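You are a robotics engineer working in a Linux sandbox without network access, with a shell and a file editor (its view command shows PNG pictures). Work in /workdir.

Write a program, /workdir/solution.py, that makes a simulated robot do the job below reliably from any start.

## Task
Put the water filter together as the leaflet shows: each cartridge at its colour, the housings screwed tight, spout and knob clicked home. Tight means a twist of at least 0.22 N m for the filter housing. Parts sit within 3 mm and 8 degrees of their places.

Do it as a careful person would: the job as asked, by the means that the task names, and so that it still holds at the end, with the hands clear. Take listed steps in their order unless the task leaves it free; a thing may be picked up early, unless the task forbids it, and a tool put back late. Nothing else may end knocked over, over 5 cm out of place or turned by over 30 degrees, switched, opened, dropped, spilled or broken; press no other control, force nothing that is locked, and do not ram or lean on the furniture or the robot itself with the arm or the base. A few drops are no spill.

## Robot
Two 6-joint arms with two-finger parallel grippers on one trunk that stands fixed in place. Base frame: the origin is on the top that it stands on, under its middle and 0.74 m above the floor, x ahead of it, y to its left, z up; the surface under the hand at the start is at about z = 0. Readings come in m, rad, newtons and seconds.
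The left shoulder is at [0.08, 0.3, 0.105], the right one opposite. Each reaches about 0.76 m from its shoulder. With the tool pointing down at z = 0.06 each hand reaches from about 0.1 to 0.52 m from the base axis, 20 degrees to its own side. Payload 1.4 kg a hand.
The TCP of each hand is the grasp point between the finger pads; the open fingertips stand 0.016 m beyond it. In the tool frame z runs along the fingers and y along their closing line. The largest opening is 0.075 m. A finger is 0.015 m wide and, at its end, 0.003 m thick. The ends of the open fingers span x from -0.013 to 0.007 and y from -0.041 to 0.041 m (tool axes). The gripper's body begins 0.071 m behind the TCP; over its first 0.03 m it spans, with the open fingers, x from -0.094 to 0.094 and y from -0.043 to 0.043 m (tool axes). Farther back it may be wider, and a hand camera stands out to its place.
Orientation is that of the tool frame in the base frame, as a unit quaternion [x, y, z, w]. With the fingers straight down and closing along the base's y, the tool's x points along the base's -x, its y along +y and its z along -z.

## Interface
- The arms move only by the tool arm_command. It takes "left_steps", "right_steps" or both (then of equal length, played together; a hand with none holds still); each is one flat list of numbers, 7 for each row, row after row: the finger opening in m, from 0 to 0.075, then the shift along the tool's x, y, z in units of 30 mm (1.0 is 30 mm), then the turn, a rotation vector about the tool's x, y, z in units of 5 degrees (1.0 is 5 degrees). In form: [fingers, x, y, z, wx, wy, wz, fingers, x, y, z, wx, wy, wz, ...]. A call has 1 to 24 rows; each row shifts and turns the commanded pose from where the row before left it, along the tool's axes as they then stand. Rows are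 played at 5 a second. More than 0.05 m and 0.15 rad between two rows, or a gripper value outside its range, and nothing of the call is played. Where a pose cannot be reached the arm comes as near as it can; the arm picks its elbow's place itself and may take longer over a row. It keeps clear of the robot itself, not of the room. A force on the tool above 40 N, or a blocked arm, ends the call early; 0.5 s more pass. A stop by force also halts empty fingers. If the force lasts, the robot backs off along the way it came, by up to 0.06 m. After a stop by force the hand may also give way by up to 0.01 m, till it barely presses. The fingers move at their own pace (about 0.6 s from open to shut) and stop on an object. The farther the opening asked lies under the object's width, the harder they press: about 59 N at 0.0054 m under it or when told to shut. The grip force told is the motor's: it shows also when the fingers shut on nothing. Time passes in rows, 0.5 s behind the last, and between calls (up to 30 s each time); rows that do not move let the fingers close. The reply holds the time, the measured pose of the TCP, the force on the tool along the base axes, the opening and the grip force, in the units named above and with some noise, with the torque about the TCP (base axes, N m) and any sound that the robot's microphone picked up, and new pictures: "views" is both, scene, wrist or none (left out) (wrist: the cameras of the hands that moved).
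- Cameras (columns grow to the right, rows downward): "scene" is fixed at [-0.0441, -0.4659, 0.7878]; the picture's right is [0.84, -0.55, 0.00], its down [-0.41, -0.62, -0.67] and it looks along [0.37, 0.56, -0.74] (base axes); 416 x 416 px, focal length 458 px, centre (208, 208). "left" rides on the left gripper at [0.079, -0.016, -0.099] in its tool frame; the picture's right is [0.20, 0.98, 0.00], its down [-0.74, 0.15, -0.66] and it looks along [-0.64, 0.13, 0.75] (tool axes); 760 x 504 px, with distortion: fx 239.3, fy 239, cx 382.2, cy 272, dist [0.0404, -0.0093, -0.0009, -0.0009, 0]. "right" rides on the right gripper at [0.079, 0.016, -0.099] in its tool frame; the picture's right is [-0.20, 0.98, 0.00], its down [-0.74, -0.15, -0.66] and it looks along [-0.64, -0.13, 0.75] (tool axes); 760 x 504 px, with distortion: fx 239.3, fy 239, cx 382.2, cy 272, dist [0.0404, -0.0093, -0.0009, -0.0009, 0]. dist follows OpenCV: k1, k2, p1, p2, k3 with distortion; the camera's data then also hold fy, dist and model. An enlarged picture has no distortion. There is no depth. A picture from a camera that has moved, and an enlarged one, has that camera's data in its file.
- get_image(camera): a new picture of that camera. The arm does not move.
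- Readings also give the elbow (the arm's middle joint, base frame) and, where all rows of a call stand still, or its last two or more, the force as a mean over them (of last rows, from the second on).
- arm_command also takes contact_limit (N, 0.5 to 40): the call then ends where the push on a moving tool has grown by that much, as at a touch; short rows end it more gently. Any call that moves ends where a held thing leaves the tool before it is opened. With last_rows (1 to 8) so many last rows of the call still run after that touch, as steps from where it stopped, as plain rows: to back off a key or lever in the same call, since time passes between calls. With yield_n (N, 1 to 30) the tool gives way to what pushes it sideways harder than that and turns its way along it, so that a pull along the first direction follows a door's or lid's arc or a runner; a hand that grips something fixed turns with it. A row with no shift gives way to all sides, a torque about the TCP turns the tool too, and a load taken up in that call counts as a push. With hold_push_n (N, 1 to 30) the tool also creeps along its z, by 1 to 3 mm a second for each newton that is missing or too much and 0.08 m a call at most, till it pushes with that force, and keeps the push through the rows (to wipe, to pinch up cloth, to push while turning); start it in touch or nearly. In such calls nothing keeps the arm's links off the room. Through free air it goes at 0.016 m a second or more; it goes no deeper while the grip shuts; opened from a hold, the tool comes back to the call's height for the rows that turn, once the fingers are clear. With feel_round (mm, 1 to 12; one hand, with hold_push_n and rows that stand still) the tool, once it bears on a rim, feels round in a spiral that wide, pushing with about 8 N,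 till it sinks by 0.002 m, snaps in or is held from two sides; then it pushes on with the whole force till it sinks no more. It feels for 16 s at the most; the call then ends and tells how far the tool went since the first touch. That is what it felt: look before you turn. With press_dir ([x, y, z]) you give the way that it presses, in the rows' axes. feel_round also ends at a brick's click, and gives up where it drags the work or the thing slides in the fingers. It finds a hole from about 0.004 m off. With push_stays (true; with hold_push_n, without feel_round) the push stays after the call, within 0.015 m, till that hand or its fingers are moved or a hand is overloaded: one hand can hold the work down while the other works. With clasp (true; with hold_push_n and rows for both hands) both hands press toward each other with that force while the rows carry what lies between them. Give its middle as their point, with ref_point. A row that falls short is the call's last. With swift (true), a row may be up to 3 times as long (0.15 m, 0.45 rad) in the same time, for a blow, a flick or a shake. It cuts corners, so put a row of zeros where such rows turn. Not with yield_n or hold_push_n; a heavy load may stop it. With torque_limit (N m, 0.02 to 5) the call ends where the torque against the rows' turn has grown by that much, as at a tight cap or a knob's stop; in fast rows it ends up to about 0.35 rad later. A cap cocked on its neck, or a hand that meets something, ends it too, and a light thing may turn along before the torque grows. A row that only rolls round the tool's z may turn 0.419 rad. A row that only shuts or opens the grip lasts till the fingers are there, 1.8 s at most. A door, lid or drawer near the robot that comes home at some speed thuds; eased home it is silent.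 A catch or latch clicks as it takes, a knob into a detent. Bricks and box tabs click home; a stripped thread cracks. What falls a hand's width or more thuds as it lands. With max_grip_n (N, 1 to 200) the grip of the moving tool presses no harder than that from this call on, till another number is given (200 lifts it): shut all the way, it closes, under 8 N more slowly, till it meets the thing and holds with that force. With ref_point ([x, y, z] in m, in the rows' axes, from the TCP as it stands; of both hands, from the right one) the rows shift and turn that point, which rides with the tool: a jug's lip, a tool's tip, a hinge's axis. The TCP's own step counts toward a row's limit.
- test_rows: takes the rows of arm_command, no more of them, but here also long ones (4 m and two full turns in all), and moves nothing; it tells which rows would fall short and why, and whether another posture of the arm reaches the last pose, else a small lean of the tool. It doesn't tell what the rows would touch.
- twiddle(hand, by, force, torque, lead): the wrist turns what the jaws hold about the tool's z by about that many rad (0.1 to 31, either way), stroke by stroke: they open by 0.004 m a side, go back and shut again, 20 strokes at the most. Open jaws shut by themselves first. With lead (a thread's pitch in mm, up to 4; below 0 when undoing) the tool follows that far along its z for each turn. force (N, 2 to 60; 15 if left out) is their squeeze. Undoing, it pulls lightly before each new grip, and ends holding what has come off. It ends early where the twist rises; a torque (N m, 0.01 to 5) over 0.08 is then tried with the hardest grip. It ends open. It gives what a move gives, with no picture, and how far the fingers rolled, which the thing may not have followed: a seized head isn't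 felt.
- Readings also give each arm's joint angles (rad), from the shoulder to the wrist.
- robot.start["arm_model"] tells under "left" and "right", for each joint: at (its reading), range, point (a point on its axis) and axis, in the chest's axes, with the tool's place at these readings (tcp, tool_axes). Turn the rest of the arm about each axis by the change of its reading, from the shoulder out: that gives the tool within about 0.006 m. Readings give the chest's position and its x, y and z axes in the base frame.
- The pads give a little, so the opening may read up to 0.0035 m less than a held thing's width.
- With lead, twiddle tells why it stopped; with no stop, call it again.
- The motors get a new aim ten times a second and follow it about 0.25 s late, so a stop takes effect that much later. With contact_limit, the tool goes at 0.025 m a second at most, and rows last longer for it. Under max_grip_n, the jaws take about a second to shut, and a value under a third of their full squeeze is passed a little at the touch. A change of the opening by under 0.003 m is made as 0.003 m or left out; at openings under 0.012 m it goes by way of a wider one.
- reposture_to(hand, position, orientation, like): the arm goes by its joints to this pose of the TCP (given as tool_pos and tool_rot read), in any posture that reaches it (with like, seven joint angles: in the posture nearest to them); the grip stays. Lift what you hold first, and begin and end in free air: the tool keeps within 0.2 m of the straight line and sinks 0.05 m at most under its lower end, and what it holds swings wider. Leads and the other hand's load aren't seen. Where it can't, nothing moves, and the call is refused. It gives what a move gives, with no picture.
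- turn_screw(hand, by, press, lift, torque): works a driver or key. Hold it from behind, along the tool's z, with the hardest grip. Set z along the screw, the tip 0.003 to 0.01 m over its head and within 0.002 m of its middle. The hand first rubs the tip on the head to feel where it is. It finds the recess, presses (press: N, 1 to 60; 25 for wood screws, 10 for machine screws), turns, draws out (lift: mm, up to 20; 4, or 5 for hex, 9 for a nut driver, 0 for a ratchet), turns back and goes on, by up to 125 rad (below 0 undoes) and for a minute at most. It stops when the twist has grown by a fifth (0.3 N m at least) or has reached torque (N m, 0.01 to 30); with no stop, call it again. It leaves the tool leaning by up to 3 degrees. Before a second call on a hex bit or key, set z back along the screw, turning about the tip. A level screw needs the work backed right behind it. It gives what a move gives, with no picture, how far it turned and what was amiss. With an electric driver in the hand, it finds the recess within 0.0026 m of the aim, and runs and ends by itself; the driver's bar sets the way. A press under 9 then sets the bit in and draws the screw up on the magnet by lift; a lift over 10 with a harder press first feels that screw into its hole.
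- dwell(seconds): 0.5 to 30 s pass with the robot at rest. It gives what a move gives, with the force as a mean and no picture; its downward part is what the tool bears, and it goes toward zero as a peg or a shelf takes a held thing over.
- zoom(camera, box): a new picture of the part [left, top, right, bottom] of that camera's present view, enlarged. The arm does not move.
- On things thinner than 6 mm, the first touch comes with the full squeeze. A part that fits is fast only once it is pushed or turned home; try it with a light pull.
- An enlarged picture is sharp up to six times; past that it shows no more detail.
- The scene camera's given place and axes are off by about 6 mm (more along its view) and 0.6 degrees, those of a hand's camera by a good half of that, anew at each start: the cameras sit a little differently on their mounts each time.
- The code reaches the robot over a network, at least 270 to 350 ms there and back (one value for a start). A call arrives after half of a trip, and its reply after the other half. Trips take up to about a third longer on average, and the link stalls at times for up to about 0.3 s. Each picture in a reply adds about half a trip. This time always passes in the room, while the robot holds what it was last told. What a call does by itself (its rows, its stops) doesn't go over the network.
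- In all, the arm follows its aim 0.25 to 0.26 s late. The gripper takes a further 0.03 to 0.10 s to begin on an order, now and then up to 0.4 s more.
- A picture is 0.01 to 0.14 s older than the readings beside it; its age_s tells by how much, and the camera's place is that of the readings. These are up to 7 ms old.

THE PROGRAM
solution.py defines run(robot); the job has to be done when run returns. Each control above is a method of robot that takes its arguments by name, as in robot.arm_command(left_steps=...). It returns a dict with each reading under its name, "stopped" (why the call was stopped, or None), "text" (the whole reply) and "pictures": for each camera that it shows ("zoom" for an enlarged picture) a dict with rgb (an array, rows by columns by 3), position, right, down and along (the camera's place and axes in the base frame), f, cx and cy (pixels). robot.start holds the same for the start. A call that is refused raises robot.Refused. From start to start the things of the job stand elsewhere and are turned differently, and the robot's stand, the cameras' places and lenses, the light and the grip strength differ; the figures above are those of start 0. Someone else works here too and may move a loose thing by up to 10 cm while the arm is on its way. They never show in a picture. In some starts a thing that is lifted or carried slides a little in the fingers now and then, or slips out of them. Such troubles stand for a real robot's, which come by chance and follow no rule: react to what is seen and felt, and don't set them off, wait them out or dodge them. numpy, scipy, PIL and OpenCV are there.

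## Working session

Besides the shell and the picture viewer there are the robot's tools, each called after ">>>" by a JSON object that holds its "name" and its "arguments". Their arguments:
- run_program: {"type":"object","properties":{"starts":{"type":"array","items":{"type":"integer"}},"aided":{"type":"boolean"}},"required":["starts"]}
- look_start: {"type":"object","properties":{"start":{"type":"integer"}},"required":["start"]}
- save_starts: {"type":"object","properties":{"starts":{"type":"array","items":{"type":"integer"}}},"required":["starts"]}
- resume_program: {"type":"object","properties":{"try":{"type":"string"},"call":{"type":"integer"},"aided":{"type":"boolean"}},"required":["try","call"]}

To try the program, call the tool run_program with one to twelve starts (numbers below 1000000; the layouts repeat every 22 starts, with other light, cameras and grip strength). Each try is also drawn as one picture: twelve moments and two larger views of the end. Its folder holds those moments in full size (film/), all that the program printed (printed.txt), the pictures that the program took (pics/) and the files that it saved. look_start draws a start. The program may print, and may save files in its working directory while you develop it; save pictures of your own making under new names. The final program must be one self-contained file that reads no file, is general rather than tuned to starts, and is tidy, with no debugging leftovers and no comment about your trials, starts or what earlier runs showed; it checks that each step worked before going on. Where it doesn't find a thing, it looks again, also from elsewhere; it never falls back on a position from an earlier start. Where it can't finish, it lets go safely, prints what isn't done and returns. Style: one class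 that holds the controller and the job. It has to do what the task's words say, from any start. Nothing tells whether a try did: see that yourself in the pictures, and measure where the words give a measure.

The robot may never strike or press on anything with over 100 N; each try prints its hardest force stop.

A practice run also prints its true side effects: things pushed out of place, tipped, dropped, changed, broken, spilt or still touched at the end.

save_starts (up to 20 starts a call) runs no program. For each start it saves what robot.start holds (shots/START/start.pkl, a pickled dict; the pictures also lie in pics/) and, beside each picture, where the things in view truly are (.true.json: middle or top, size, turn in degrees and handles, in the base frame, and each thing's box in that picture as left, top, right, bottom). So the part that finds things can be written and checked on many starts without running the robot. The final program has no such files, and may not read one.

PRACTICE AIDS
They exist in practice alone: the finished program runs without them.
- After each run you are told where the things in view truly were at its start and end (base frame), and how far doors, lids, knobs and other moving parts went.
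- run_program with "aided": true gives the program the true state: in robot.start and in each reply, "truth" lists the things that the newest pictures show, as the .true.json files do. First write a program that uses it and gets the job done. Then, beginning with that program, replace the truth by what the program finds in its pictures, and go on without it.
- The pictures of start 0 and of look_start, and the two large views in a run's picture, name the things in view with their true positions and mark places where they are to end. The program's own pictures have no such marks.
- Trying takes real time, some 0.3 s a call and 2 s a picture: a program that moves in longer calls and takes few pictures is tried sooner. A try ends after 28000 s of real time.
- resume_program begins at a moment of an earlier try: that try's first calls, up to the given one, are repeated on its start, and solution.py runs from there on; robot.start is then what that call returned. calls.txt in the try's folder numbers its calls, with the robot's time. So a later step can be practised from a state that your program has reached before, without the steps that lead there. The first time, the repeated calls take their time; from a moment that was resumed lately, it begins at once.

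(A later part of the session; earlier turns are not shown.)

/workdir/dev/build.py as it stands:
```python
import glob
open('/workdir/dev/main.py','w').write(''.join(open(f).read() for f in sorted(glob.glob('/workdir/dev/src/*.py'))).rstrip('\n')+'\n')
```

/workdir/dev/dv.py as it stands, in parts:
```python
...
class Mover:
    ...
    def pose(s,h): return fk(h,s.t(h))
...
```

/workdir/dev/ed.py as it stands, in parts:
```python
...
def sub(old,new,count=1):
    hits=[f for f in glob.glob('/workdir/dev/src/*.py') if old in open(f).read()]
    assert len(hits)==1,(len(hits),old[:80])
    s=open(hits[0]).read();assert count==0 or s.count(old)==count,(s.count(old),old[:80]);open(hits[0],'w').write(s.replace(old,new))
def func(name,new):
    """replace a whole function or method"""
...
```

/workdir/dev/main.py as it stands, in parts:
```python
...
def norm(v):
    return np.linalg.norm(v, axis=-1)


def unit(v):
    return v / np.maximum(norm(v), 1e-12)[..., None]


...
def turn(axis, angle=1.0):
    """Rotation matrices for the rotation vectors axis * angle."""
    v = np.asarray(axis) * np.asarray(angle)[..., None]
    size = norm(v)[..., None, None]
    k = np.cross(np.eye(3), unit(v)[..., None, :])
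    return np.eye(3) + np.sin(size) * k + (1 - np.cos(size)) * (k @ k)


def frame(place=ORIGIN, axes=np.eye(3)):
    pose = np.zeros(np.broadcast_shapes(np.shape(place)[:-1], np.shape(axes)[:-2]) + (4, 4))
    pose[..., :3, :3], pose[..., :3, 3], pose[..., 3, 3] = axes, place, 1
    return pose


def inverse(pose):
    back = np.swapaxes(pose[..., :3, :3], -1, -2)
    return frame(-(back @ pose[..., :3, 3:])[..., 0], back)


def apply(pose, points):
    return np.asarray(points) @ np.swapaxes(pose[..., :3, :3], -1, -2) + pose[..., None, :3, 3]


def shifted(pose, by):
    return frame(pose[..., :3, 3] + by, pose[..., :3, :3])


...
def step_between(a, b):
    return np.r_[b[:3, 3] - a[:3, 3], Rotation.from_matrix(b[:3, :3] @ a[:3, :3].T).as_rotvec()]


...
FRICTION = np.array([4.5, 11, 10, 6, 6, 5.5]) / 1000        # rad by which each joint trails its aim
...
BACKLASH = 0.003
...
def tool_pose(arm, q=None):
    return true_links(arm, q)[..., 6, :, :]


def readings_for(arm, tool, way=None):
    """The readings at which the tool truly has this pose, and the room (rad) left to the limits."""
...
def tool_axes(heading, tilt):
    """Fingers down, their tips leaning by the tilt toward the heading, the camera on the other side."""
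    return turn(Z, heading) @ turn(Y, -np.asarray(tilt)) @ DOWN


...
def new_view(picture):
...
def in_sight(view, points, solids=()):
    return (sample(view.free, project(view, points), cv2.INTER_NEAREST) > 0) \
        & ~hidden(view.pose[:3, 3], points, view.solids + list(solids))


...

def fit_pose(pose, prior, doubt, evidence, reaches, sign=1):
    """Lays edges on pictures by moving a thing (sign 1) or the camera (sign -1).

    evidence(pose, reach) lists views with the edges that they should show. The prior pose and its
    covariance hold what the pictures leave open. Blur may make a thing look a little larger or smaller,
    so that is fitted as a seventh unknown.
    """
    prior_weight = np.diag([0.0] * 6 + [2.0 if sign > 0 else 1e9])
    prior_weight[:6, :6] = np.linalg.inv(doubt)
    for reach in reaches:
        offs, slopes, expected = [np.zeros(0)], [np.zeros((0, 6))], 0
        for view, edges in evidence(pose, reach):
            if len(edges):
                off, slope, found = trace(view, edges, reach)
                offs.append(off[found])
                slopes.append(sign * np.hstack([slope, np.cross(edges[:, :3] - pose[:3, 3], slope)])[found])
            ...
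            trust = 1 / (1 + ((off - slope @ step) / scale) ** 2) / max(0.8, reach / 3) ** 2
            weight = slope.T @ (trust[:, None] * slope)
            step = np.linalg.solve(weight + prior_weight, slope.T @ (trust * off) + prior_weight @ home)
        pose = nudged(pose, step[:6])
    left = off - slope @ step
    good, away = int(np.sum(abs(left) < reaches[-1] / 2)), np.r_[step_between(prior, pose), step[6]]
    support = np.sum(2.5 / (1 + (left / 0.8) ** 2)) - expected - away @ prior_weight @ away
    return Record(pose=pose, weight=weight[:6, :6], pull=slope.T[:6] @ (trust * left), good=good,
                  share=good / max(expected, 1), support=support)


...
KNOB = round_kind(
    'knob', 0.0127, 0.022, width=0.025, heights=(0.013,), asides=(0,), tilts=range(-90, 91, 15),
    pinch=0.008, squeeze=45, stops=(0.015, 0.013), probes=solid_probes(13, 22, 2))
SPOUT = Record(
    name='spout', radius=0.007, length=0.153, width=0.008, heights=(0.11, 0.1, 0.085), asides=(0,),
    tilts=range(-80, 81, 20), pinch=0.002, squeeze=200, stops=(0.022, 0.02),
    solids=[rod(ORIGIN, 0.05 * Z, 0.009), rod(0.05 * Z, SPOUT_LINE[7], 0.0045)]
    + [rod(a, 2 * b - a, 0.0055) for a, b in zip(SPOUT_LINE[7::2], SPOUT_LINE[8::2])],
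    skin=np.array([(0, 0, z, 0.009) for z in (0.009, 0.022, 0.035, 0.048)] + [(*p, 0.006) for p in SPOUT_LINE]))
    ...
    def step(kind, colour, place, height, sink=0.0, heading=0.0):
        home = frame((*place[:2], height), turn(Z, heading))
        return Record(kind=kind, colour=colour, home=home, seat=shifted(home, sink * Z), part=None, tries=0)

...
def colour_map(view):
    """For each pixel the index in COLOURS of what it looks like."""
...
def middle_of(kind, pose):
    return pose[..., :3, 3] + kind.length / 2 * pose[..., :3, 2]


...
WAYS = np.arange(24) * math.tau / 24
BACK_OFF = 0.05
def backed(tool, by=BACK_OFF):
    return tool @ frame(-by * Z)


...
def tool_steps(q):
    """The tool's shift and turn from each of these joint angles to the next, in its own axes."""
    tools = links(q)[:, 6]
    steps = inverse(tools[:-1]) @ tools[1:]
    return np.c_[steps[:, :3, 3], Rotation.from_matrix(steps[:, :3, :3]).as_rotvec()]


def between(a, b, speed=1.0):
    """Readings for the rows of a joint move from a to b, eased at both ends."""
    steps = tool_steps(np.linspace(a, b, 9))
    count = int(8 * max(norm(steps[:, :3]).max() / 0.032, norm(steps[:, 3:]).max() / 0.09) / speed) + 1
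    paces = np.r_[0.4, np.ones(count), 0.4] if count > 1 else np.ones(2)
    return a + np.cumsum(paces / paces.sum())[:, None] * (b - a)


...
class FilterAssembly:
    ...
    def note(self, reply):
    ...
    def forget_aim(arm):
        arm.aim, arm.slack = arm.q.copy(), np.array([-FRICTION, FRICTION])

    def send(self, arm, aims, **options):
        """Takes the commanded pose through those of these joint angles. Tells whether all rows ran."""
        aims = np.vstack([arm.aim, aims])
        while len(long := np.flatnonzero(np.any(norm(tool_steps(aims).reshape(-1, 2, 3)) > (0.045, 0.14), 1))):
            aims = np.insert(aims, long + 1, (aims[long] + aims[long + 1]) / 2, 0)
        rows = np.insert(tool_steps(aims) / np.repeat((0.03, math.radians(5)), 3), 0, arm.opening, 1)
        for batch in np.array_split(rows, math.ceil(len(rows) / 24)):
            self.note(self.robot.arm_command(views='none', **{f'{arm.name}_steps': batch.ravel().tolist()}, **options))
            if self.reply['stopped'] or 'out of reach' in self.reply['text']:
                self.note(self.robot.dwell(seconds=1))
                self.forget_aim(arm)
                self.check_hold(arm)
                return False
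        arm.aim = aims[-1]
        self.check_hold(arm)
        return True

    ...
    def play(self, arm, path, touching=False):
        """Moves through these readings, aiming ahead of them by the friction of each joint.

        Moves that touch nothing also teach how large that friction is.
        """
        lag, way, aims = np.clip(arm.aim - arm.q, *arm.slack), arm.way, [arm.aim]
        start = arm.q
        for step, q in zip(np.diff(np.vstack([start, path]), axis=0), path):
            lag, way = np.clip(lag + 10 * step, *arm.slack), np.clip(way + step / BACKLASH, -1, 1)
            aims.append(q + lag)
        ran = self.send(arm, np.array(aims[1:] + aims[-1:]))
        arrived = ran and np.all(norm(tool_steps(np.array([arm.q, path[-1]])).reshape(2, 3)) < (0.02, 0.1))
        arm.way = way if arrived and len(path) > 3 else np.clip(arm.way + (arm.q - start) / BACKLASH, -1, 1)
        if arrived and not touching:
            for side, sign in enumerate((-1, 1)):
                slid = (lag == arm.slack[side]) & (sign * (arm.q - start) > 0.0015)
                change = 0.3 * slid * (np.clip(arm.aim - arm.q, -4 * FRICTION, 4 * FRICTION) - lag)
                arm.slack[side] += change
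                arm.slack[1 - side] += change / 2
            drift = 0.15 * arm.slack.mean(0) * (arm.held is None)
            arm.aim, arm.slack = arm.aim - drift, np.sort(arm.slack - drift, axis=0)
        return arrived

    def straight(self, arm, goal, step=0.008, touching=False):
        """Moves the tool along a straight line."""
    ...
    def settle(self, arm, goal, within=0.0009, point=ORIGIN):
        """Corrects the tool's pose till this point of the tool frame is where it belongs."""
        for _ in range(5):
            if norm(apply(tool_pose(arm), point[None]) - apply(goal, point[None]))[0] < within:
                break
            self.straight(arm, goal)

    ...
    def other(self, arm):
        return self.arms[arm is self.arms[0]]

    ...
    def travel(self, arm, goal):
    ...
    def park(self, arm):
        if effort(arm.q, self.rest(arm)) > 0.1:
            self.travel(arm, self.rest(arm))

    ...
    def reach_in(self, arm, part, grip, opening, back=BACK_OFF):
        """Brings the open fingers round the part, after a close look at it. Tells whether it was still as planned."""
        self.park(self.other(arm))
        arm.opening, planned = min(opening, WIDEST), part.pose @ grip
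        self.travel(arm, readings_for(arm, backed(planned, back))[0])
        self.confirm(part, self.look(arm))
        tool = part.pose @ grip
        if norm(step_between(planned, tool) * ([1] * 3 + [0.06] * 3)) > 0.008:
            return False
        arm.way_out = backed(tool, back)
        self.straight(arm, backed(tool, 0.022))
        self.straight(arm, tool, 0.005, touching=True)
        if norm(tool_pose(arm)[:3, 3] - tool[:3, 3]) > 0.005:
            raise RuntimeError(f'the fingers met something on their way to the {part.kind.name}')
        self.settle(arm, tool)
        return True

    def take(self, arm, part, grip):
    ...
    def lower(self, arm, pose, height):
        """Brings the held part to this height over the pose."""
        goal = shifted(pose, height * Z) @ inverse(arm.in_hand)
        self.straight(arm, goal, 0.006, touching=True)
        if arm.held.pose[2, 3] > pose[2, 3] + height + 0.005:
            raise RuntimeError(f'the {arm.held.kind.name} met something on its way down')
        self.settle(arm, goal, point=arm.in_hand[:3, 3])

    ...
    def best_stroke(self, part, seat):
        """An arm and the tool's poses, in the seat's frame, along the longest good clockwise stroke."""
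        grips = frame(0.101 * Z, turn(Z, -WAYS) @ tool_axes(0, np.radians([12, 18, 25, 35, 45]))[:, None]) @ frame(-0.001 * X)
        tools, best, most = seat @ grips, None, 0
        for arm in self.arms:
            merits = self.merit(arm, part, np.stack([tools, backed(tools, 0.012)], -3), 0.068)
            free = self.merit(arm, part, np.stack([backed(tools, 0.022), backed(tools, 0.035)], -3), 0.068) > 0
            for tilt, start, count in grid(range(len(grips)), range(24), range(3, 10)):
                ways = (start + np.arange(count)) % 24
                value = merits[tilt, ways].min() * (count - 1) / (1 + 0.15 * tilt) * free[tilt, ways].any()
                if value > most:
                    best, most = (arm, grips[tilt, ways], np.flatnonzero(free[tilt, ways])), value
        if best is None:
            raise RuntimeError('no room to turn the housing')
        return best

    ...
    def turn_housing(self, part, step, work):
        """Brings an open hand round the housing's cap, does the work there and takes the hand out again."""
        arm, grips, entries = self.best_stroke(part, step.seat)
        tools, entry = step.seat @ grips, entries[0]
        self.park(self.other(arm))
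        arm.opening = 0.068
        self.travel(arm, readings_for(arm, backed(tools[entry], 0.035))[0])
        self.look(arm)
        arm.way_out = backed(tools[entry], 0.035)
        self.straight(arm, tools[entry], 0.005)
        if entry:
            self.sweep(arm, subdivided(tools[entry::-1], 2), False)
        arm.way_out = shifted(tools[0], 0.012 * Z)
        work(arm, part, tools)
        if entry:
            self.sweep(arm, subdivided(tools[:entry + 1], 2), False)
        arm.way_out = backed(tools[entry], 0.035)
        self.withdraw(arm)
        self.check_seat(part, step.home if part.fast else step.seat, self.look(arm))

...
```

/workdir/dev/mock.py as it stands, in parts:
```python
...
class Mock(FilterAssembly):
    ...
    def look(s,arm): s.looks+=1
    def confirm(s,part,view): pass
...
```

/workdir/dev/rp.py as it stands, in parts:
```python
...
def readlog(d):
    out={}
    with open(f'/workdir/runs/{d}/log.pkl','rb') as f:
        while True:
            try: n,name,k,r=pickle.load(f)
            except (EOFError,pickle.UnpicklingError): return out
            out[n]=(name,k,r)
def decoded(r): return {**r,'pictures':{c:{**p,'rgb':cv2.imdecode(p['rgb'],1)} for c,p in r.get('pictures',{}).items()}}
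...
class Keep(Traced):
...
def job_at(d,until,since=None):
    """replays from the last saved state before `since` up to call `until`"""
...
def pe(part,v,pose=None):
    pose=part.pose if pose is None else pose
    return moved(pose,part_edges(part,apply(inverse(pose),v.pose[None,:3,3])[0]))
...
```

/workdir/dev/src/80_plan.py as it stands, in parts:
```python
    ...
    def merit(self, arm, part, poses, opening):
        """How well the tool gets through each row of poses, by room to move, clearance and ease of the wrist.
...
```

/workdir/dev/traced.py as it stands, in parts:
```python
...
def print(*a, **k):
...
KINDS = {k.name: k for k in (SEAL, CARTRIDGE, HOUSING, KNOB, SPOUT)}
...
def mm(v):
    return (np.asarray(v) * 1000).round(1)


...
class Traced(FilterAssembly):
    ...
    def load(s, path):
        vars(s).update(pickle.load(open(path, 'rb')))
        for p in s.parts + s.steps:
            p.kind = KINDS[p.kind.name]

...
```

View /workdir/pics/m.png

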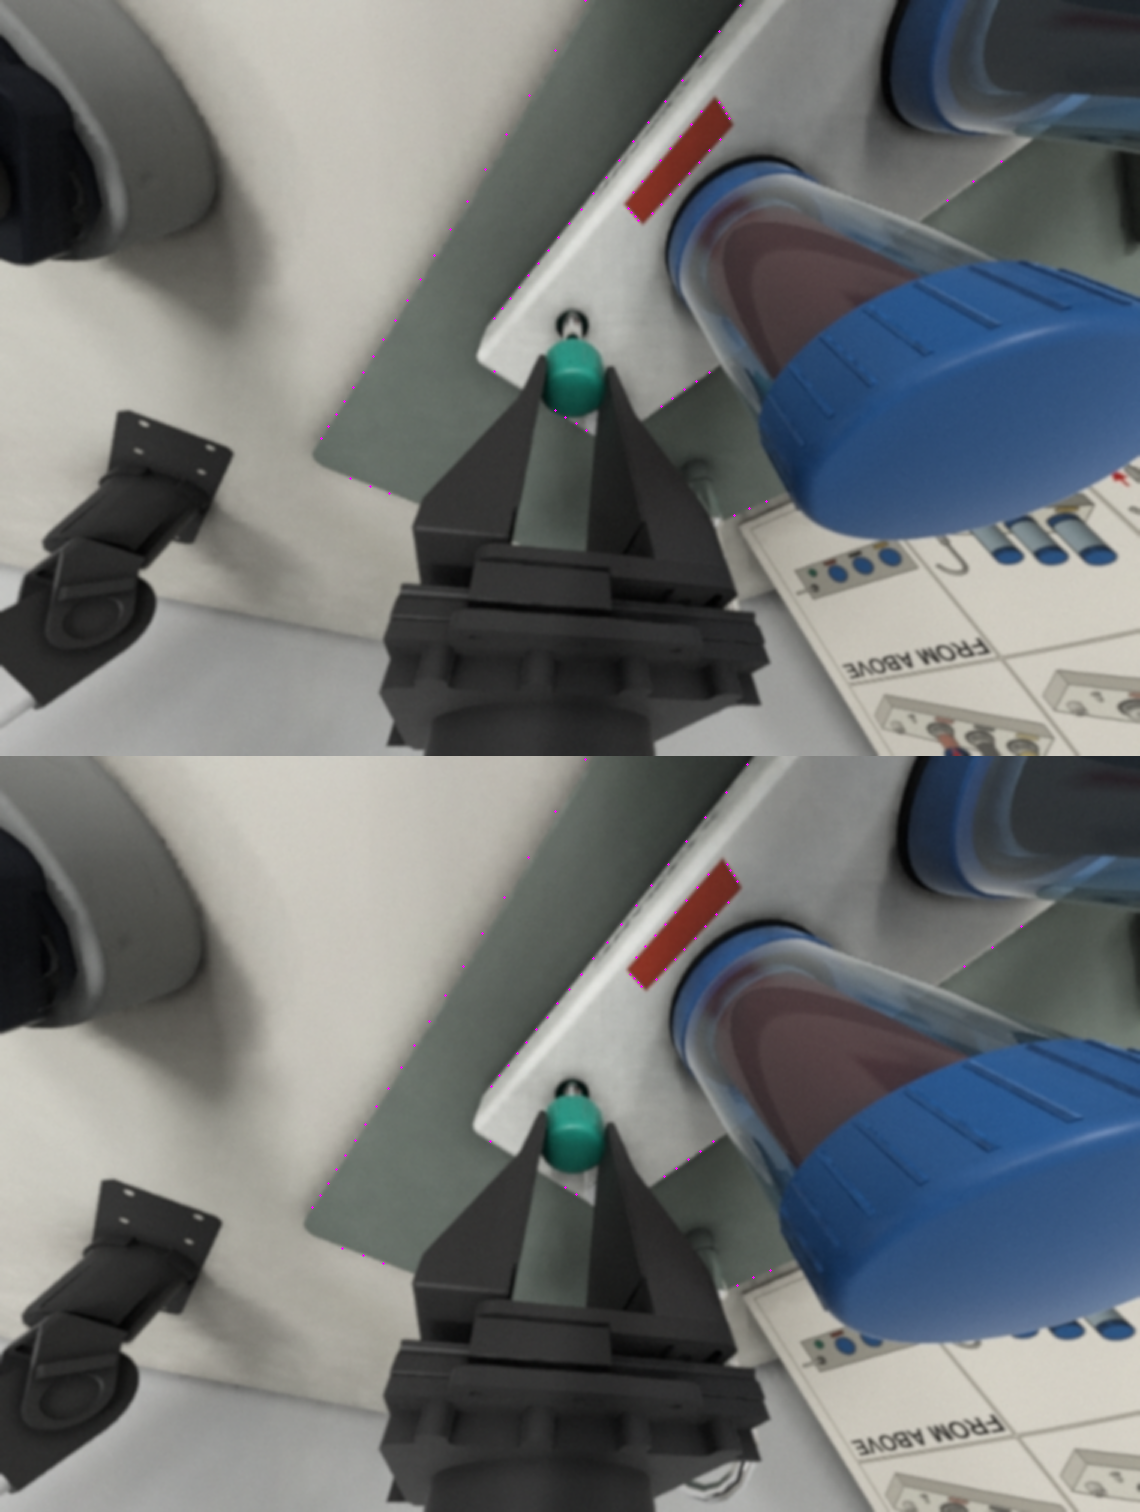

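```bash
cd /workdir/dev; ls /workdir/runs; du -sh /workdir/runs; df -h /workdir | tail -1; cat >> rp.py <<'EOF'

def metas(d,kind=None,held=None):
    """fits of a run, with their pictures"""
    log=None
    with open(f'/workdir/runs/{d}/fits.meta','rb') as h:
        while True:
            try: x=pickle.load(h)
            except (EOFError,pickle.UnpicklingError): return
            if kind in(None,x.kind) and held in(None,x.held):
                log=log or readlog(d)
                x.kind=KINDS[x.kind];x.d=d
                for v in x.views:
                    pic=list(decoded(log[v.n][2])['pictures'].values())[0]
                    v.image=new_view(pic).image;v.free=cv2.imdecode(v.free,0);v.colours=colour_map(v)
                x.view=x.views[-1]
                yield x
EOF
cat > z8.py <<'EOF'
from rp import *
np.set_printoptions(precision=1,suppress=True,linewidth=200)
def refit(x,sd_bias,anyc):
    v=x.view;ray=unit(middle_of(KNOB,x.pose)-v.pose[:3,3])
    doubt=np.diag([.001**2]*3+[.02**2]*3);doubt[:3,:3]+=np.outer(ray,ray)*.01**2
    def ev(pose,_):
        e=pe(x,v,pose)
        if anyc: e[:,9:]=0
        return [(v,e[in_sight(v,e[:,:3],x.hiding)])]
    traced.BIAS=1/sd_bias**2
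    f=fp(x.pose,x.pose,doubt,ev,(3,2,2,2))
    return f,ray
import inspect as I
src=I.getsource(fit_pose).replace('2.0 if sign','BIAS if sign').replace('support=support','support=support,bias=step[6]').replace('def fit_pose','def fp')
exec(src,vars(traced));fp=traced.fp
for d in sorted(glob.glob('/workdir/runs/03[35]*')):
    d=d.split('/')[-1]
    for x in metas(d,'knob'):
        if len(x.views)>1 or x.true is None or not hasattr(x.view,'tool'): continue
        out=[]
        for sd,anyc in((.7,x.held),(.05,False),(.05,True)):
            f,ray=refit(x,sd,anyc)
            out.append(f'{(middle_of(KNOB,f.pose)-x.true)@ray*1000:5.1f} b{f.bias:5.2f} g{f.good}')
        print(d[4:],x.n,'H' if x.held else ' ','dist %3.0f'%(norm(x.true-x.view.pose[:3,3])*1000),'old %5.1f |'%((middle_of(KNOB,x.pose)-x.true)@ray*1000),' | '.join(out),'| inhand',mm(apply(inverse(x.view.tool),middle_of(KNOB,refit(x,.05,False)[0].pose)[None])[0]))
EOF
python z8.py
```

```text
002_start1
003_start0
004_start8
005_start1
005_start7
005_start8
006_start8
007_start8
008_start8
009_start8
009_start9
010_start8
011_start8
012_start8
013_start8
014_start8
015_start8
016_start8
017_start8
018_start8
019_start8
020_start8
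021_start8
022_start8
023_start8
024_start8
025_start8
026_start8
027_start23
027_start25
027_start27
027_start31
027_start33
027_start34
027_start35
027_start37
027_start40
027_start41
028_start0
028_start5
029_start0
030_start0
030_start5
031_start0
031_start2
031_start5
031_start9
032_start1
033_start1
033_start3
033_start4
033_start6
034_start1
035_start0
035_start1
035_start5
035_start7
035_start8
035_start9
4.7G	/workdir/runs
/dev/vda        252G  7.0G   75G   9% /
start3 689   dist 181 old   0.4 |   1.4 b-0.10 g31 |   2.3 b-0.00 g31 |  -1.2 b 0.00 g42 | inhand [ 3.6 -2.  61.2]
start3 699 H dist 136 old   3.2 |   4.0 b 0.06 g19 |   3.0 b 0.00 g12 |   3.8 b 0.00 g18 | inhand [2.3 0.6 9.8]
start3 705 H dist 140 old  -0.8 |  -0.6 b-0.06 g18 |   3.1 b-0.00 g21 |  -0.3 b-0.00 g19 | inhand [ 0.3  0.3 13.4]
start3 707 H dist 140 old  -1.0 |  -0.8 b-0.08 g18 |   3.0 b-0.00 g22 |  -0.3 b-0.00 g17 | inhand [ 0.3  0.2 13.3]
start3 719   dist 184 old   1.1 |   2.1 b-0.05 g35 |   2.6 b-0.00 g35 |   5.5 b-0.00 g35 | inhand [-2.3  1.7 62.9]
start4 664   dist 177 old  -0.3 |  -0.5 b 0.01 g27 |  -0.6 b 0.00 g27 |  -5.5 b 0.00 g33 | inhand [ 2.2 -1.8 61.8]
start4 672 H dist 133 old  -0.8 |   0.8 b 0.02 g19 |   1.4 b-0.00 g12 |   0.7 b 0.00 g19 | inhand [ 0.5  0.5 12.5]
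start4 674 H dist 133 old  -0.5 |   0.6 b 0.01 g22 |   3.2 b-0.00 g21 |   0.5 b 0.00 g22 | inhand [-0.3  0.5 14. ]
start4 678 H dist 133 old  -0.2 |  -0.3 b-0.13 g20 |   2.6 b-0.00 g22 |   0.4 b-0.00 g20 | inhand [ 0.2  0.5 13.5]
start4 690   dist 174 old   0.9 |   2.5 b-0.15 g38 |   3.9 b-0.00 g39 |  -0.4 b-0.00 g38 | inhand [-0.4  0.2 61.9]
start6 651   dist 180 old   0.6 |   1.7 b 0.17 g33 |   0.4 b 0.00 g33 |  -2.2 b 0.00 g40 | inhand [ 1.5  1.9 61. ]
start6 658 H dist 137 old   0.1 |  -0.2 b 0.01 g24 |  -0.1 b-0.00 g12 |  -0.3 b 0.00 g24 | inhand [ 0.9 -0.4  9.6]
start6 660 H dist 136 old   1.8 |   2.9 b-0.04 g24 |   3.4 b-0.00 g14 |   3.1 b-0.00 g24 | inhand [-0.3 -0.8 12. ]
start6 662 H dist 137 old   2.3 |   4.0 b-0.06 g23 |   4.5 b-0.00 g14 |   4.3 b-0.00 g22 | inhand [-1.  -1.1 13.2]
start6 678   dist 180 old   0.2 |   0.2 b 0.02 g42 |   0.0 b 0.00 g42 |  -2.2 b 0.00 g40 | inhand [ 2.1  6.  61.1]
start6 682   dist 178 old   0.6 |   1.8 b-0.07 g41 |   2.4 b-0.00 g40 |  -1.4 b-0.00 g38 | inhand [ 0.8  0.7 60.7]
start6 688 H dist 135 old   1.6 |   0.1 b 0.05 g21 |   1.8 b-0.00 g21 |  -0.1 b 0.00 g21 | inhand [ 1.9 -0.5 10.4]
start6 690 H dist 135 old   0.9 |  -0.2 b 0.04 g21 |   1.3 b-0.00 g21 |  -0.4 b 0.00 g21 | inhand [ 1.9 -0.4 10.2]
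start6 692 H dist 135 old   0.7 |  -1.2 b 0.03 g19 |   1.4 b-0.00 g21 |  -1.3 b 0.00 g19 | inhand [ 1.9 -0.3 10.3]
start6 703   dist 178 old   0.8 |   2.0 b-0.04 g40 |   2.3 b-0.00 g40 |  -1.5 b 0.00 g41 | inhand [ 1.4 -3.6 61.4]
start0 612   dist 168 old   1.0 |   6.3 b 0.04 g42 |   6.0 b 0.00 g42 |   3.0 b 0.00 g41 | inhand [ 4.6  1.1 63.9]
start0 618 H dist 126 old   3.8 |   6.6 b-0.06 g23 |   5.3 b-0.00 g14 |   6.9 b-0.00 g23 | inhand [ 0.5  0.1 12.4]
start0 622 H dist 132 old  -2.2 |   0.2 b-0.04 g23 |   1.1 b-0.00 g11 |   0.4 b-0.00 g23 | inhand [-0.5  0.3 13.7]
start0 625 H dist 132 old  -2.5 |  -0.9 b-0.08 g23 |  -0.4 b-0.00 g8 |  -0.5 b-0.00 g23 | inhand [ 0.2  0.2 12.7]
start0 643   dist 174 old   0.6 |   1.1 b-0.02 g31 |   1.1 b-0.00 g31 |  -1.8 b-0.00 g34 | inhand [-0.3  0.5 62.4]
start1 941   dist 182 old   0.2 |   1.8 b-0.12 g39 |   2.9 b-0.00 g37 |   0.3 b 0.00 g37 | inhand [ 0.1  0.5 62.6]
start1 946 H dist 138 old   2.9 |   3.2 b 0.01 g20 |   7.9 b-0.00 g21 |   3.1 b 0.00 g20 | inhand [-3.6 -0.7 13.9]
start1 952 H dist 144 old  -2.7 |  -1.5 b-0.10 g22 |   1.0 b-0.00 g19 |  -0.9 b-0.00 g22 | inhand [-3.4 -0.1 13. ]
start1 958 H dist 143 old  -1.8 |  -1.0 b-0.06 g21 |   0.0 b-0.00 g19 |  -0.7 b-0.00 g22 | inhand [-2.5  0.4 11.7]
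start1 972   dist 186 old  -0.2 |  -0.2 b-0.03 g40 |   0.0 b-0.00 g40 |   1.8 b-0.00 g39 | inhand [-2.   1.7 62.9]
start5 636   dist 186 old  -1.6 |   2.7 b-0.24 g32 |   5.3 b-0.00 g32 |   1.9 b-0.00 g31 | inhand [-0.6  0.6 67.7]
start5 646 H dist 145 old  -2.5 |   3.5 b-0.14 g20 |   4.5 b-0.00 g13 |   4.2 b-0.00 g20 | inhand [-4.1  0.3 16.8]
start5 650 H dist 148 old  -6.2 |  -0.5 b-0.14 g20 |   2.9 b-0.00 g20 |   0.4 b-0.00 g20 | inhand [-5.   0.5 18.4]
start5 657 H dist 148 old  -6.2 |  -1.5 b-0.14 g19 |   1.9 b-0.00 g20 |  -0.7 b-0.00 g19 | inhand [-4.3  0.4 17.6]
start5 764 H dist 150 old  -7.9 |  -0.5 b-0.10 g21 |   1.1 b-0.00 g16 |   0.0 b-0.00 g21 | inhand [-3.9  0.3 19.2]
start5 775   dist 186 old  -0.6 |   0.5 b-0.11 g42 |   1.5 b-0.00 g42 |  -1.3 b 0.00 g40 | inhand [-7.1  0.4 60.6]
start5 780 H dist 140 old  -1.0 |  -0.0 b 0.02 g22 |   0.9 b-0.00 g19 |  -0.1 b 0.00 g22 | inhand [ 1.4  0.3 11. ]
start5 783 H dist 140 old  -0.6 |   1.3 b-0.03 g21 |   5.7 b-0.00 g17 |   1.4 b-0.00 g21 | inhand [-1.   0.7 14.7]
start5 787 H dist 140 old  -0.3 |   0.2 b-0.10 g22 |   3.9 b-0.00 g9 |   0.7 b-0.00 g22 | inhand [ 0.2  0.5 13. ]
start5 799   dist 181 old   0.6 |   1.4 b-0.14 g41 |   2.9 b-0.00 g41 |  -1.3 b 0.00 g36 | inhand [ 0.9  1.4 60.8]
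start7 648   dist 184 old   0.2 |   2.7 b 0.13 g37 |   1.6 b 0.00 g37 |  -0.6 b 0.00 g42 | inhand [ 2.3  0.1 65.5]
start7 657 H dist 138 old   0.7 |   1.3 b-0.04 g24 |   1.4 b 0.00 g17 |   1.5 b-0.00 g24 | inhand [ 1.4  0.  11.6]
start7 660 H dist 140 old  -0.2 |  -0.6 b 0.05 g25 |   2.2 b-0.00 g21 |  -0.8 b 0.00 g25 | inhand [ 1.2 -0.1 14.3]
start7 665 H dist 140 old  -0.4 |   1.5 b-0.01 g22 |   3.0 b-0.00 g17 |   1.5 b-0.00 g22 | inhand [ 0.6 -0.2 15.7]
start7 676   dist 185 old   0.6 |   1.2 b 0.04 g42 |   0.9 b 0.00 g42 |  -2.0 b 0.00 g41 | inhand [-0.4  2.5 64.6]
start8 567   dist 176 old   0.6 |   5.3 b-0.21 g38 |   7.2 b-0.00 g38 |   2.5 b 0.00 g41 | inhand [ 1.7 -0.6 63. ]
start8 577 H dist 134 old   5.8 |   7.8 b 0.00 g20 |   8.5 b-0.00 g13 |   7.8 b 0.00 g20 | inhand [-0.8 -0.1 13.7]
start8 581 H dist 142 old  -2.6 |  -0.6 b-0.06 g18 |  -0.7 b-0.00 g8 |  -0.3 b-0.00 g18 | inhand [-0.3 -0.1 13.2]
start8 584 H dist 143 old  -2.8 |  -0.4 b 0.01 g19 |  -1.6 b-0.00 g6 |  -0.4 b 0.00 g19 | inhand [-0.  -0.  12.6]
start8 597   dist 186 old   0.5 |  -0.3 b 0.01 g32 |  -0.4 b 0.00 g32 |   3.1 b-0.00 g41 | inhand [ 2.5 -0.5 65.2]
```

```bash
cd /workdir/dev; cat > z9.py <<'EOF'
from rp import *
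import builtins,io,contextlib
op=Keep.play;R=[]
def play(s,arm,path,touching=False):
    r=op(s,arm,path,touching)
    if not touching: R.append((s.robot.n,arm.held is not None,len(path),norm(np.array(s.reply[arm.name+'_force'])),norm(tool_steps(np.array([arm.q,path[-1]]))[0,:3])*1000,*((arm.q-path[-1])/FRICTION)))
    return r
Keep.play=play
for d in sys.argv[1:]:
    R.clear()
    with contextlib.redirect_stdout(io.StringIO()): j=job_at(d,5000,0)
    A=np.array(R,float);print(d,j.robot.n)
    for h in(0,1):
        S=A[A[:,1]==h];P=(50,90,97,100)
        print(' held',h,len(S),'force',np.percentile(S[:,3],P),'mm',np.percentile(S[:,4],P),'ratio',np.percentile(abs(S[:,5:]).max(1),P))
    S=A[(A[:,1]==0)&(abs(A[:,5:]).max(1)>2)];print(S.round(1)[:20])
EOF
(python z9.py 035_start8 > a1.txt 2>&1 &) ; sleep 3; python z9.py 035_start0 > a2.txt 2>&1; sleep 5; cat a1.txt a2.txt; grep -h "out of reach" /workdir/runs/033_start1/printed.txt /workdir/runs/033_start1/trace.txt 2>/dev/null | head -3
```

```text
035_start8 645
 held 0 178 force [2.5347 4.1893 4.8962 7.0257] mm [1.1361 2.4374 3.4543 6.3736] ratio [0.8181 1.6319 2.5856 4.3849]
 held 1 104 force [2.3568 3.511  4.8767 6.7742] mm [1.5852 3.298  4.4317 7.0869] ratio [0.7981 1.8814 2.6624 3.4956]
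[[  5.    0.   13.    2.5   6.1  -2.6  -1.   -0.5   0.2  -0.2  -1.4]
 [ 11.    0.   33.    2.3   0.7  -1.9  -0.5   0.4  -0.8   0.8  -2.6]
 [ 22.    0.   25.    2.7   2.9  -2.1   0.7   0.4   0.4   0.7  -1.2]
 [ 24.    0.   16.    4.2   3.    2.6   1.   -1.    0.6  -0.7   0.7]
 [267.    0.    9.    3.9   2.5  -3.2  -0.6  -0.    0.2   1.5  -2.1]
 [459.    0.   16.    2.1   4.5   4.4  -0.9  -0.2   0.8  -2.8   0.5]
 [460.    0.   12.    2.4   1.2  -2.7  -0.7   0.1  -0.1   2.    0.2]
 [542.    0.   16.    3.6   0.7  -0.   -0.6   1.1  -2.3   0.    1.4]
 [602.    0.   48.    2.6   5.2   3.6  -0.8  -0.8   0.1  -3.3   1. ]
 [604.    0.   29.    2.2   6.4   1.3   0.3   1.7  -2.1  -0.3   1.2]
 [645.    0.   21.    1.    3.    1.4  -0.2  -0.9   1.1  -2.4   1. ]]
035_start0 682
 held 0 205 force [2.4819 4.1204 5.2132 6.775 ] mm [1.4176 2.4795 3.865  6.2829] ratio [0.8584 1.5604 2.0743 5.4037]
 held 1 109 force [2.7803 4.3964 5.7098 7.9177] mm [1.6162 3.5424 4.8727 9.0674] ratio [0.7908 1.467  1.7048 2.6441]
[[ 11.    0.   26.    2.5   1.5  -3.6  -1.    0.5  -1.1   2.1  -3.3]
 [ 19.    0.   11.    1.1   2.1   0.6   0.5  -0.4   2.   -1.3  -0.3]
 [ 21.    0.   19.    1.2   2.    2.    0.6  -0.2   0.7  -0.3   1.2]
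 [ 23.    0.   18.    2.5   2.5  -2.6   0.1   0.8  -1.2   2.7  -0.5]
 [ 41.    0.   15.    3.1   0.7   3.2  -0.6   0.4  -1.2  -1.1   0.9]
 [ 43.    0.   18.    3.4   4.3  -5.4   0.9  -0.3   0.9   3.1  -2.7]
 [212.    0.    4.    1.7   1.4   2.1   0.1   0.2   0.4  -1.4   0.8]
 [478.    0.   16.    3.    1.9   2.8  -0.2   0.4   0.6  -2.4   0.8]
 [524.    0.   29.    4.1   5.1  -3.3  -2.1   1.3  -1.8   1.3   0.9]]
```

```bash
cd /workdir/dev; cat > e.py <<'EOF'
from ed import *
sub('''            if self.reply['stopped'] or 'out of reach' in self.reply['text']:
                self.note(self.robot.dwell(seconds=1))
                self.forget_aim(arm)
''','''            if self.reply['stopped'] or 'out of reach' in self.reply['text']:
                for halted in self.arms if self.reply['stopped'] else [arm]:
                    self.forget_aim(halted)
                self.note(self.robot.dwell(seconds=1))
''')
sub('''        Moves that touch nothing also teach how large that friction is.
''','''        Moves that touch nothing also teach how large that friction is. If such a move ends far off,
        the commanded pose lay elsewhere than was reckoned: it is reckoned anew and the rest is made up.
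''')
sub('''        arrived = ran and np.all(norm(tool_steps(np.array([arm.q, path[-1]])).reshape(2, 3)) < (0.02, 0.1))
        arm.way = way if arrived and len(path) > 3 else np.clip(arm.way + (arm.q - start) / BACKLASH, -1, 1)
        if arrived and not touching:
''','''        off = np.max(norm(tool_steps(np.array([arm.q, path[-1]])).reshape(2, 3)) / (0.01, 0.05)) if ran else math.inf
        arm.way = way if off < 2 and len(path) > 3 else np.clip(arm.way + (arm.q - start) / BACKLASH, -1, 1)
        if ran and not touching and off > 1 and norm(self.reply[f'{arm.name}_force']) < 9:
            self.forget_aim(arm)
            arm.aim += np.clip(lag, *arm.slack)
            return self.play(arm, between(arm.q, path[-1], 0.3), touching=True)
        if not touching and off < 1:
''')
sub('''np.sort(arm.slack - drift, axis=0)
        return arrived''','''np.sort(arm.slack - drift, axis=0)
        return off < 2''')
# grips on the cap
sub("grips = frame(0.101 * Z, turn(Z, -WAYS) @ tool_axes(0, np.radians([12, 18, 25, 35, 45]))[:, None]) @ frame(-0.001 * X)",
    "axes = turn(Z, -WAYS) @ tool_axes(0, np.radians([12, 18, 25, 35, 45]))[:, None]\n        grips = frame(0.099 * Z, axes) @ frame(0.004 * X)")
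sub('''        arm.way_out = backed(tools[entry], 0.035)
        self.straight(arm, tools[entry], 0.005)
        if entry:''','''        self.slip_round(arm, part, tools[entry], 0.035)
        if entry:''')
sub('''        arm.way_out = backed(tool, back)
        self.straight(arm, backed(tool, 0.022))
        self.straight(arm, tool, 0.005, touching=True)
        if norm(tool_pose(arm)[:3, 3] - tool[:3, 3]) > 0.005:
            raise RuntimeError(f'the fingers met something on their way to the {part.kind.name}')
        self.settle(arm, tool)
        return True
''','''        self.slip_round(arm, part, tool, back)
        self.settle(arm, tool)
        return True

    def slip_round(self, arm, part, tool, back):
        """Advances the open fingers to this pose from so far behind it."""
        arm.way_out = backed(tool, back)
        self.straight(arm, backed(tool, back - 0.028))
        self.straight(arm, tool, 0.005, touching=True)
        if norm(tool_pose(arm)[:3, 3] - tool[:3, 3]) > 0.005:
            raise RuntimeError(f'the fingers met something on their way to the {part.kind.name}')
''')
EOF
grep -n "reach_in" src/*.py; cat ed.py
```

```text
src/90_job.py:4:    def reach_in(self, arm, part, grip, opening, back=BACK_OFF):
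src/90_job.py:23:        if not self.reach_in(arm, part, grip, kind.width + 0.016):
import glob
def sub(old,new,count=1):
    hits=[f for f in glob.glob('/workdir/dev/src/*.py') if old in open(f).read()]
    assert len(hits)==1,(len(hits),old[:80])
    s=open(hits[0]).read();assert count==0 or s.count(old)==count,(s.count(old),old[:80]);open(hits[0],'w').write(s.replace(old,new))
def func(name,new):
    """replace a whole function or method"""
    import re
    for f in glob.glob('/workdir/dev/src/*.py'):
        s=open(f).read();m=re.search(r'^( *)(@staticmethod\n *)?def '+name+r'\(',s,re.M)
        if m:
            ind=len(m.group(1));lines=s[m.start():].split('\n');i=2 if m.group(2) else 1
            while i<len(lines) and (not lines[i].strip() or len(lines[i])-len(lines[i].lstrip())>ind): i+=1
            while not lines[i-1].strip(): i-=1
            rest='\n'.join(lines[i:])
            open(f,'w').write(s[:m.start()]+(new.strip('\n')+'\n'+rest if new.strip() else rest.lstrip('\n')));return
    raise KeyError(name)
import atexit;atexit.register(lambda:exec(open('/workdir/dev/build.py').read()))
```

```bash
cd /workdir/dev; python - <<'EOF'
s=open('e.py').read()
s=s[:s.index("sub('''        arm.way_out = backed(tool, back)\n        self.straight(arm, backed(tool, 0.022))")]
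s+='''
func('reach_in',"""
    def slip_round(self, arm, part, tool, back):
        \\"\\"\\"Advances the open fingers to this pose from so far behind it.\\"\\"\\"
        arm.way_out = backed(tool, back)
        self.settle(arm, arm.way_out, 0.004)
        self.straight(arm, backed(tool, 0.022))
        self.straight(arm, tool, 0.005, touching=True)
        if norm(tool_pose(arm)[:3, 3] - tool[:3, 3]) > 0.005:
            raise RuntimeError(f'the fingers met something on their way to the {part.kind.name}')
""")
sub("""        kind = part.kind
        if not self.reach_in(arm, part, grip, kind.width + 0.016):
            return False
""","""        \\"\\"\\"Grips and lifts the part, after a close look at it. Tells whether it still lay as planned.\\"\\"\\"
        kind, planned = part.kind, part.pose @ grip
        self.park(self.other(arm))
        arm.opening = kind.width + 0.016
        self.travel(arm, readings_for(arm, backed(planned))[0])
        self.confirm(part, self.look(arm))
        if norm(step_between(planned, part.pose @ grip) * ([1] * 3 + [0.06] * 3)) > 0.008:
            return False
        self.slip_round(arm, part, part.pose @ grip, BACK_OFF)
        self.settle(arm, part.pose @ grip)
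""")
sub("""                spread = [aside, 0.0007, down, 0.02, turned, 0.02 + turned * (part.kind is SPOUT)]
""","""                aside, down = np.maximum((aside, down), 0.004 * (part.kind is KNOB))     # so small that it is hard to range
                spread = [aside, 0.0007, down, 0.02, turned, 0.02 + turned * (part.kind is SPOUT)]
""")
sub("[0.005, 0.005, 0.0015, 0.015, 0.015, turning]","[0.005, 0.005, 0.0025, 0.015, 0.015, turning]")
sub("""                self.lower(arm, shifted(seat, offset), kind.stops[-1])
""","""                self.lower(arm, shifted(seat, offset), arm.held.pose[2, 3] - seat[2, 3] + 0.003)
""")
sub("""        merit, able = np.zeros(room.shape), room > 0.05
""","""        merit, able = np.zeros(room.shape), room > (0.02 if arm.held is part else 0.05)
""")
sub("""            merit[able] = np.where(gap > 0.0012, fair / (1 + 0.15 * strain), 0)
""","""            makeshift = np.interp(gap, (-0.005, 0.0012), (0, 0.02)) * (arm.held is part)
            merit[able] = np.where(gap > 0.0012, 1, makeshift) * fair / (1 + 0.15 * strain)
""")
'''
open('e.py','w').write(s)
EOF
python e.py; grep -n "def plan" -A8 src/80_plan.py; cat mock.py | head -120
```

```text
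67:    def plan(self, part, seat):
68-        """The arm and the grip to take the part with, and the places to choose from then. None if there is no way."""
69-        kind, grips = part.kind, grips_on(part.kind)
70-        axis = part.pose[:3, 2]
71-        if kind is not SPOUT and abs(axis[2]) < 0.95:
72-            level = unit(np.cross(Z, axis))
73-            part.pose = frame(part.pose[:3, 3], np.c_[np.cross(level, axis), level, axis])
74-        ends = [part.pose] + [flipped(kind, part.pose)] * (kind is CARTRIDGE or kind is SEAL)
75-        takes = np.array([[self.handling(arm, part, pose, grips) for arm in self.arms] for pose in ends])
from tool import *
FRICTION[:]=1e-9
class Bot:
    class Refused(Exception): pass
    def __init__(s,start):
        s.start=start;s.t=0;s.calls=0;s.op={'left':.075,'right':.075}
        s.pose={h:frame(start[h+'_tool_pos'],Rotation.from_quat(start[h+'_tool_rot']).as_matrix()) for h in s.op}
    def arm_command(s,views,max_grip_n=None,**k):
        s.calls+=1
        for h in s.op:
            if h+'_steps' in k:
                rows=np.reshape(k[h+'_steps'],(-1,7));s.t+=.8+.2*len(rows)
                for r in rows:
                    if norm(r[1:4])*.03>.05 or np.radians(norm(r[4:])*5)>.15: raise s.Refused(f'row too long {r}')
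                    s.pose[h]=s.pose[h]@frame(r[1:4]*.03,turn(np.radians(r[4:]*5)));s.op[h]=r[0] or s.width
        r={'stopped':None,'text':'','heard':'snap'}
        for h in s.op: r.update({h+'_tool_pos':s.pose[h][:3,3],h+'_tool_rot':Rotation.from_matrix(s.pose[h][:3,:3]).as_quat(),h+'_opening':s.op[h],h+'_ft_torque':[0,0,s.twist]})
        return r
    twist=.07
class Mock(FilterAssembly):
    def __init__(s,i,seed,wild=False):
        r,T=shot(i);super().__init__(Bot(r));b=[t for t in T if t['name']=='water filter base'][0]['centre'];s.log=[];s.looks=0
        s.station=frame(np.array(b)*[1,1,0]);rs=np.random.default_rng(seed)
        for a in s.arms: a.foot=inverse(s.station)@a.told_foot;a.errors=ERROR_MEAN+.5*ERROR_SPREAD*rs.normal(size=42)*(np.arange(42)<6);a.slack=a.slack*0
        s.steps=leaflet_steps(('yellow','black','red'));s.parts=[]
        for p in truth_parts(T,b):
            p.vote=9;p.turned=None;p.attempts=0;p.fast=False;p.last_place=None;p.colour=p.colour or 'chrome'
            if p.kind is SPOUT: p.pose=frame(HOLDER,turn(Z,-math.pi/2)@turn(Y,.07))
            s.parts.append(p)
        for st in s.steps:
            if sum(p.kind is st.kind and p.colour==st.colour for p in s.parts)<(3 if st.kind in(SEAL,HOUSING) else 1):
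                pose={'seal':frame((.135,.011,.019)),'cartridge':frame((.1,.31,.01)),'housing':frame((-.03,-.3,.01)),'knob':frame((.2,-.06,.01)),'spout':frame(HOLDER,turn(Z,-math.pi/2)@turn(Y,.07))}[st.kind.name]
                s.parts.append(Record(kind=st.kind,colour=st.colour,pose=pose,vote=9,turned=None,attempts=0,fast=False,last_place=None))
        for p in s.parts:
            if abs(p.pose[2,2])<.5:
                m=middle_of(p.kind,p.pose);m[2]=floor_under(m)+p.kind.radius
                for k in range(50):
                    p.pose=posed(p.kind,m,turn(Z,rs.uniform(0,7))@turn(Y,math.pi/2));pts=apply(p.pose,p.kind.skin[:,:3])
                    if distance(pts,[BASE]+FITTINGS+s.robot_feet()+s.part_solids(p)).min()>.004 and distance(pts,[BOARD]).min()>-.001: break
        for a in s.arms: s.play(a,between(a.q,a.q+[0,-.3,0,-.1,0,0]));s.play(a,between(a.q,s.rest(a)))
    @staticmethod
    def forget_aim(arm): arm.aim,arm.slack=arm.q.copy(),np.zeros((2,6))
    def look(s,arm): s.looks+=1
    def confirm(s,part,view): pass
    def inspect(s,arm): s.looks+=1
    def check_seat(s,part,expected,*v): part.pose=expected
    def look_scene(s): pass
    def check_places(s,v): return True
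    def route(s,arm,goal,*a):
        r=super().route(arm,goal,*a)
        if r is None: s.log.append(f'!{a[1]}')
        return r
    def press(s,arm,pose,force): s.clicked=force>10;return True
    def take(s,arm,part,grip):
        s.robot.width=part.kind.width;t=math.degrees(math.atan2(-grip[2,0],-grip[2,2]))
        s.log.append(f"{part.kind.name[:2]}{'_' if abs(part.pose[2,2])<.5 else ''}{arm.name[0].upper()}{t:.0f}");return super().take(arm,part,grip)
    def set_down(s,arm,pose): s.log.append('>' if pose[2,2]>.5 else '>lay');super().set_down(arm,pose)
    def best_stroke(s,part,seat):
        b=super().best_stroke(part,seat);s.turned=0;s.robot.width=.052;s.log.append(f"[{b[0].name[0]}{math.degrees(math.acos(-b[1][0,2,2])):.0f}x{15*len(b[1])-15}]");return b
    def stroke(s,arm,tools,squeeze,rise):
        s.turned+=15*len(tools)-15;s.robot.twist=.07 if s.turned<1090 else .6;return super().stroke(arm,tools,squeeze,rise)
if __name__=='__main__':
    for i in map(int,sys.argv[2:]):
        t0=time.time();j=Mock(i,int(sys.argv[1])*100+i);j.run();print(i,f'{time.time()-t0:.0f}s sim {j.robot.t:.0f} calls {j.robot.calls} looks {j.looks}',' '.join(j.log),flush=True)
```

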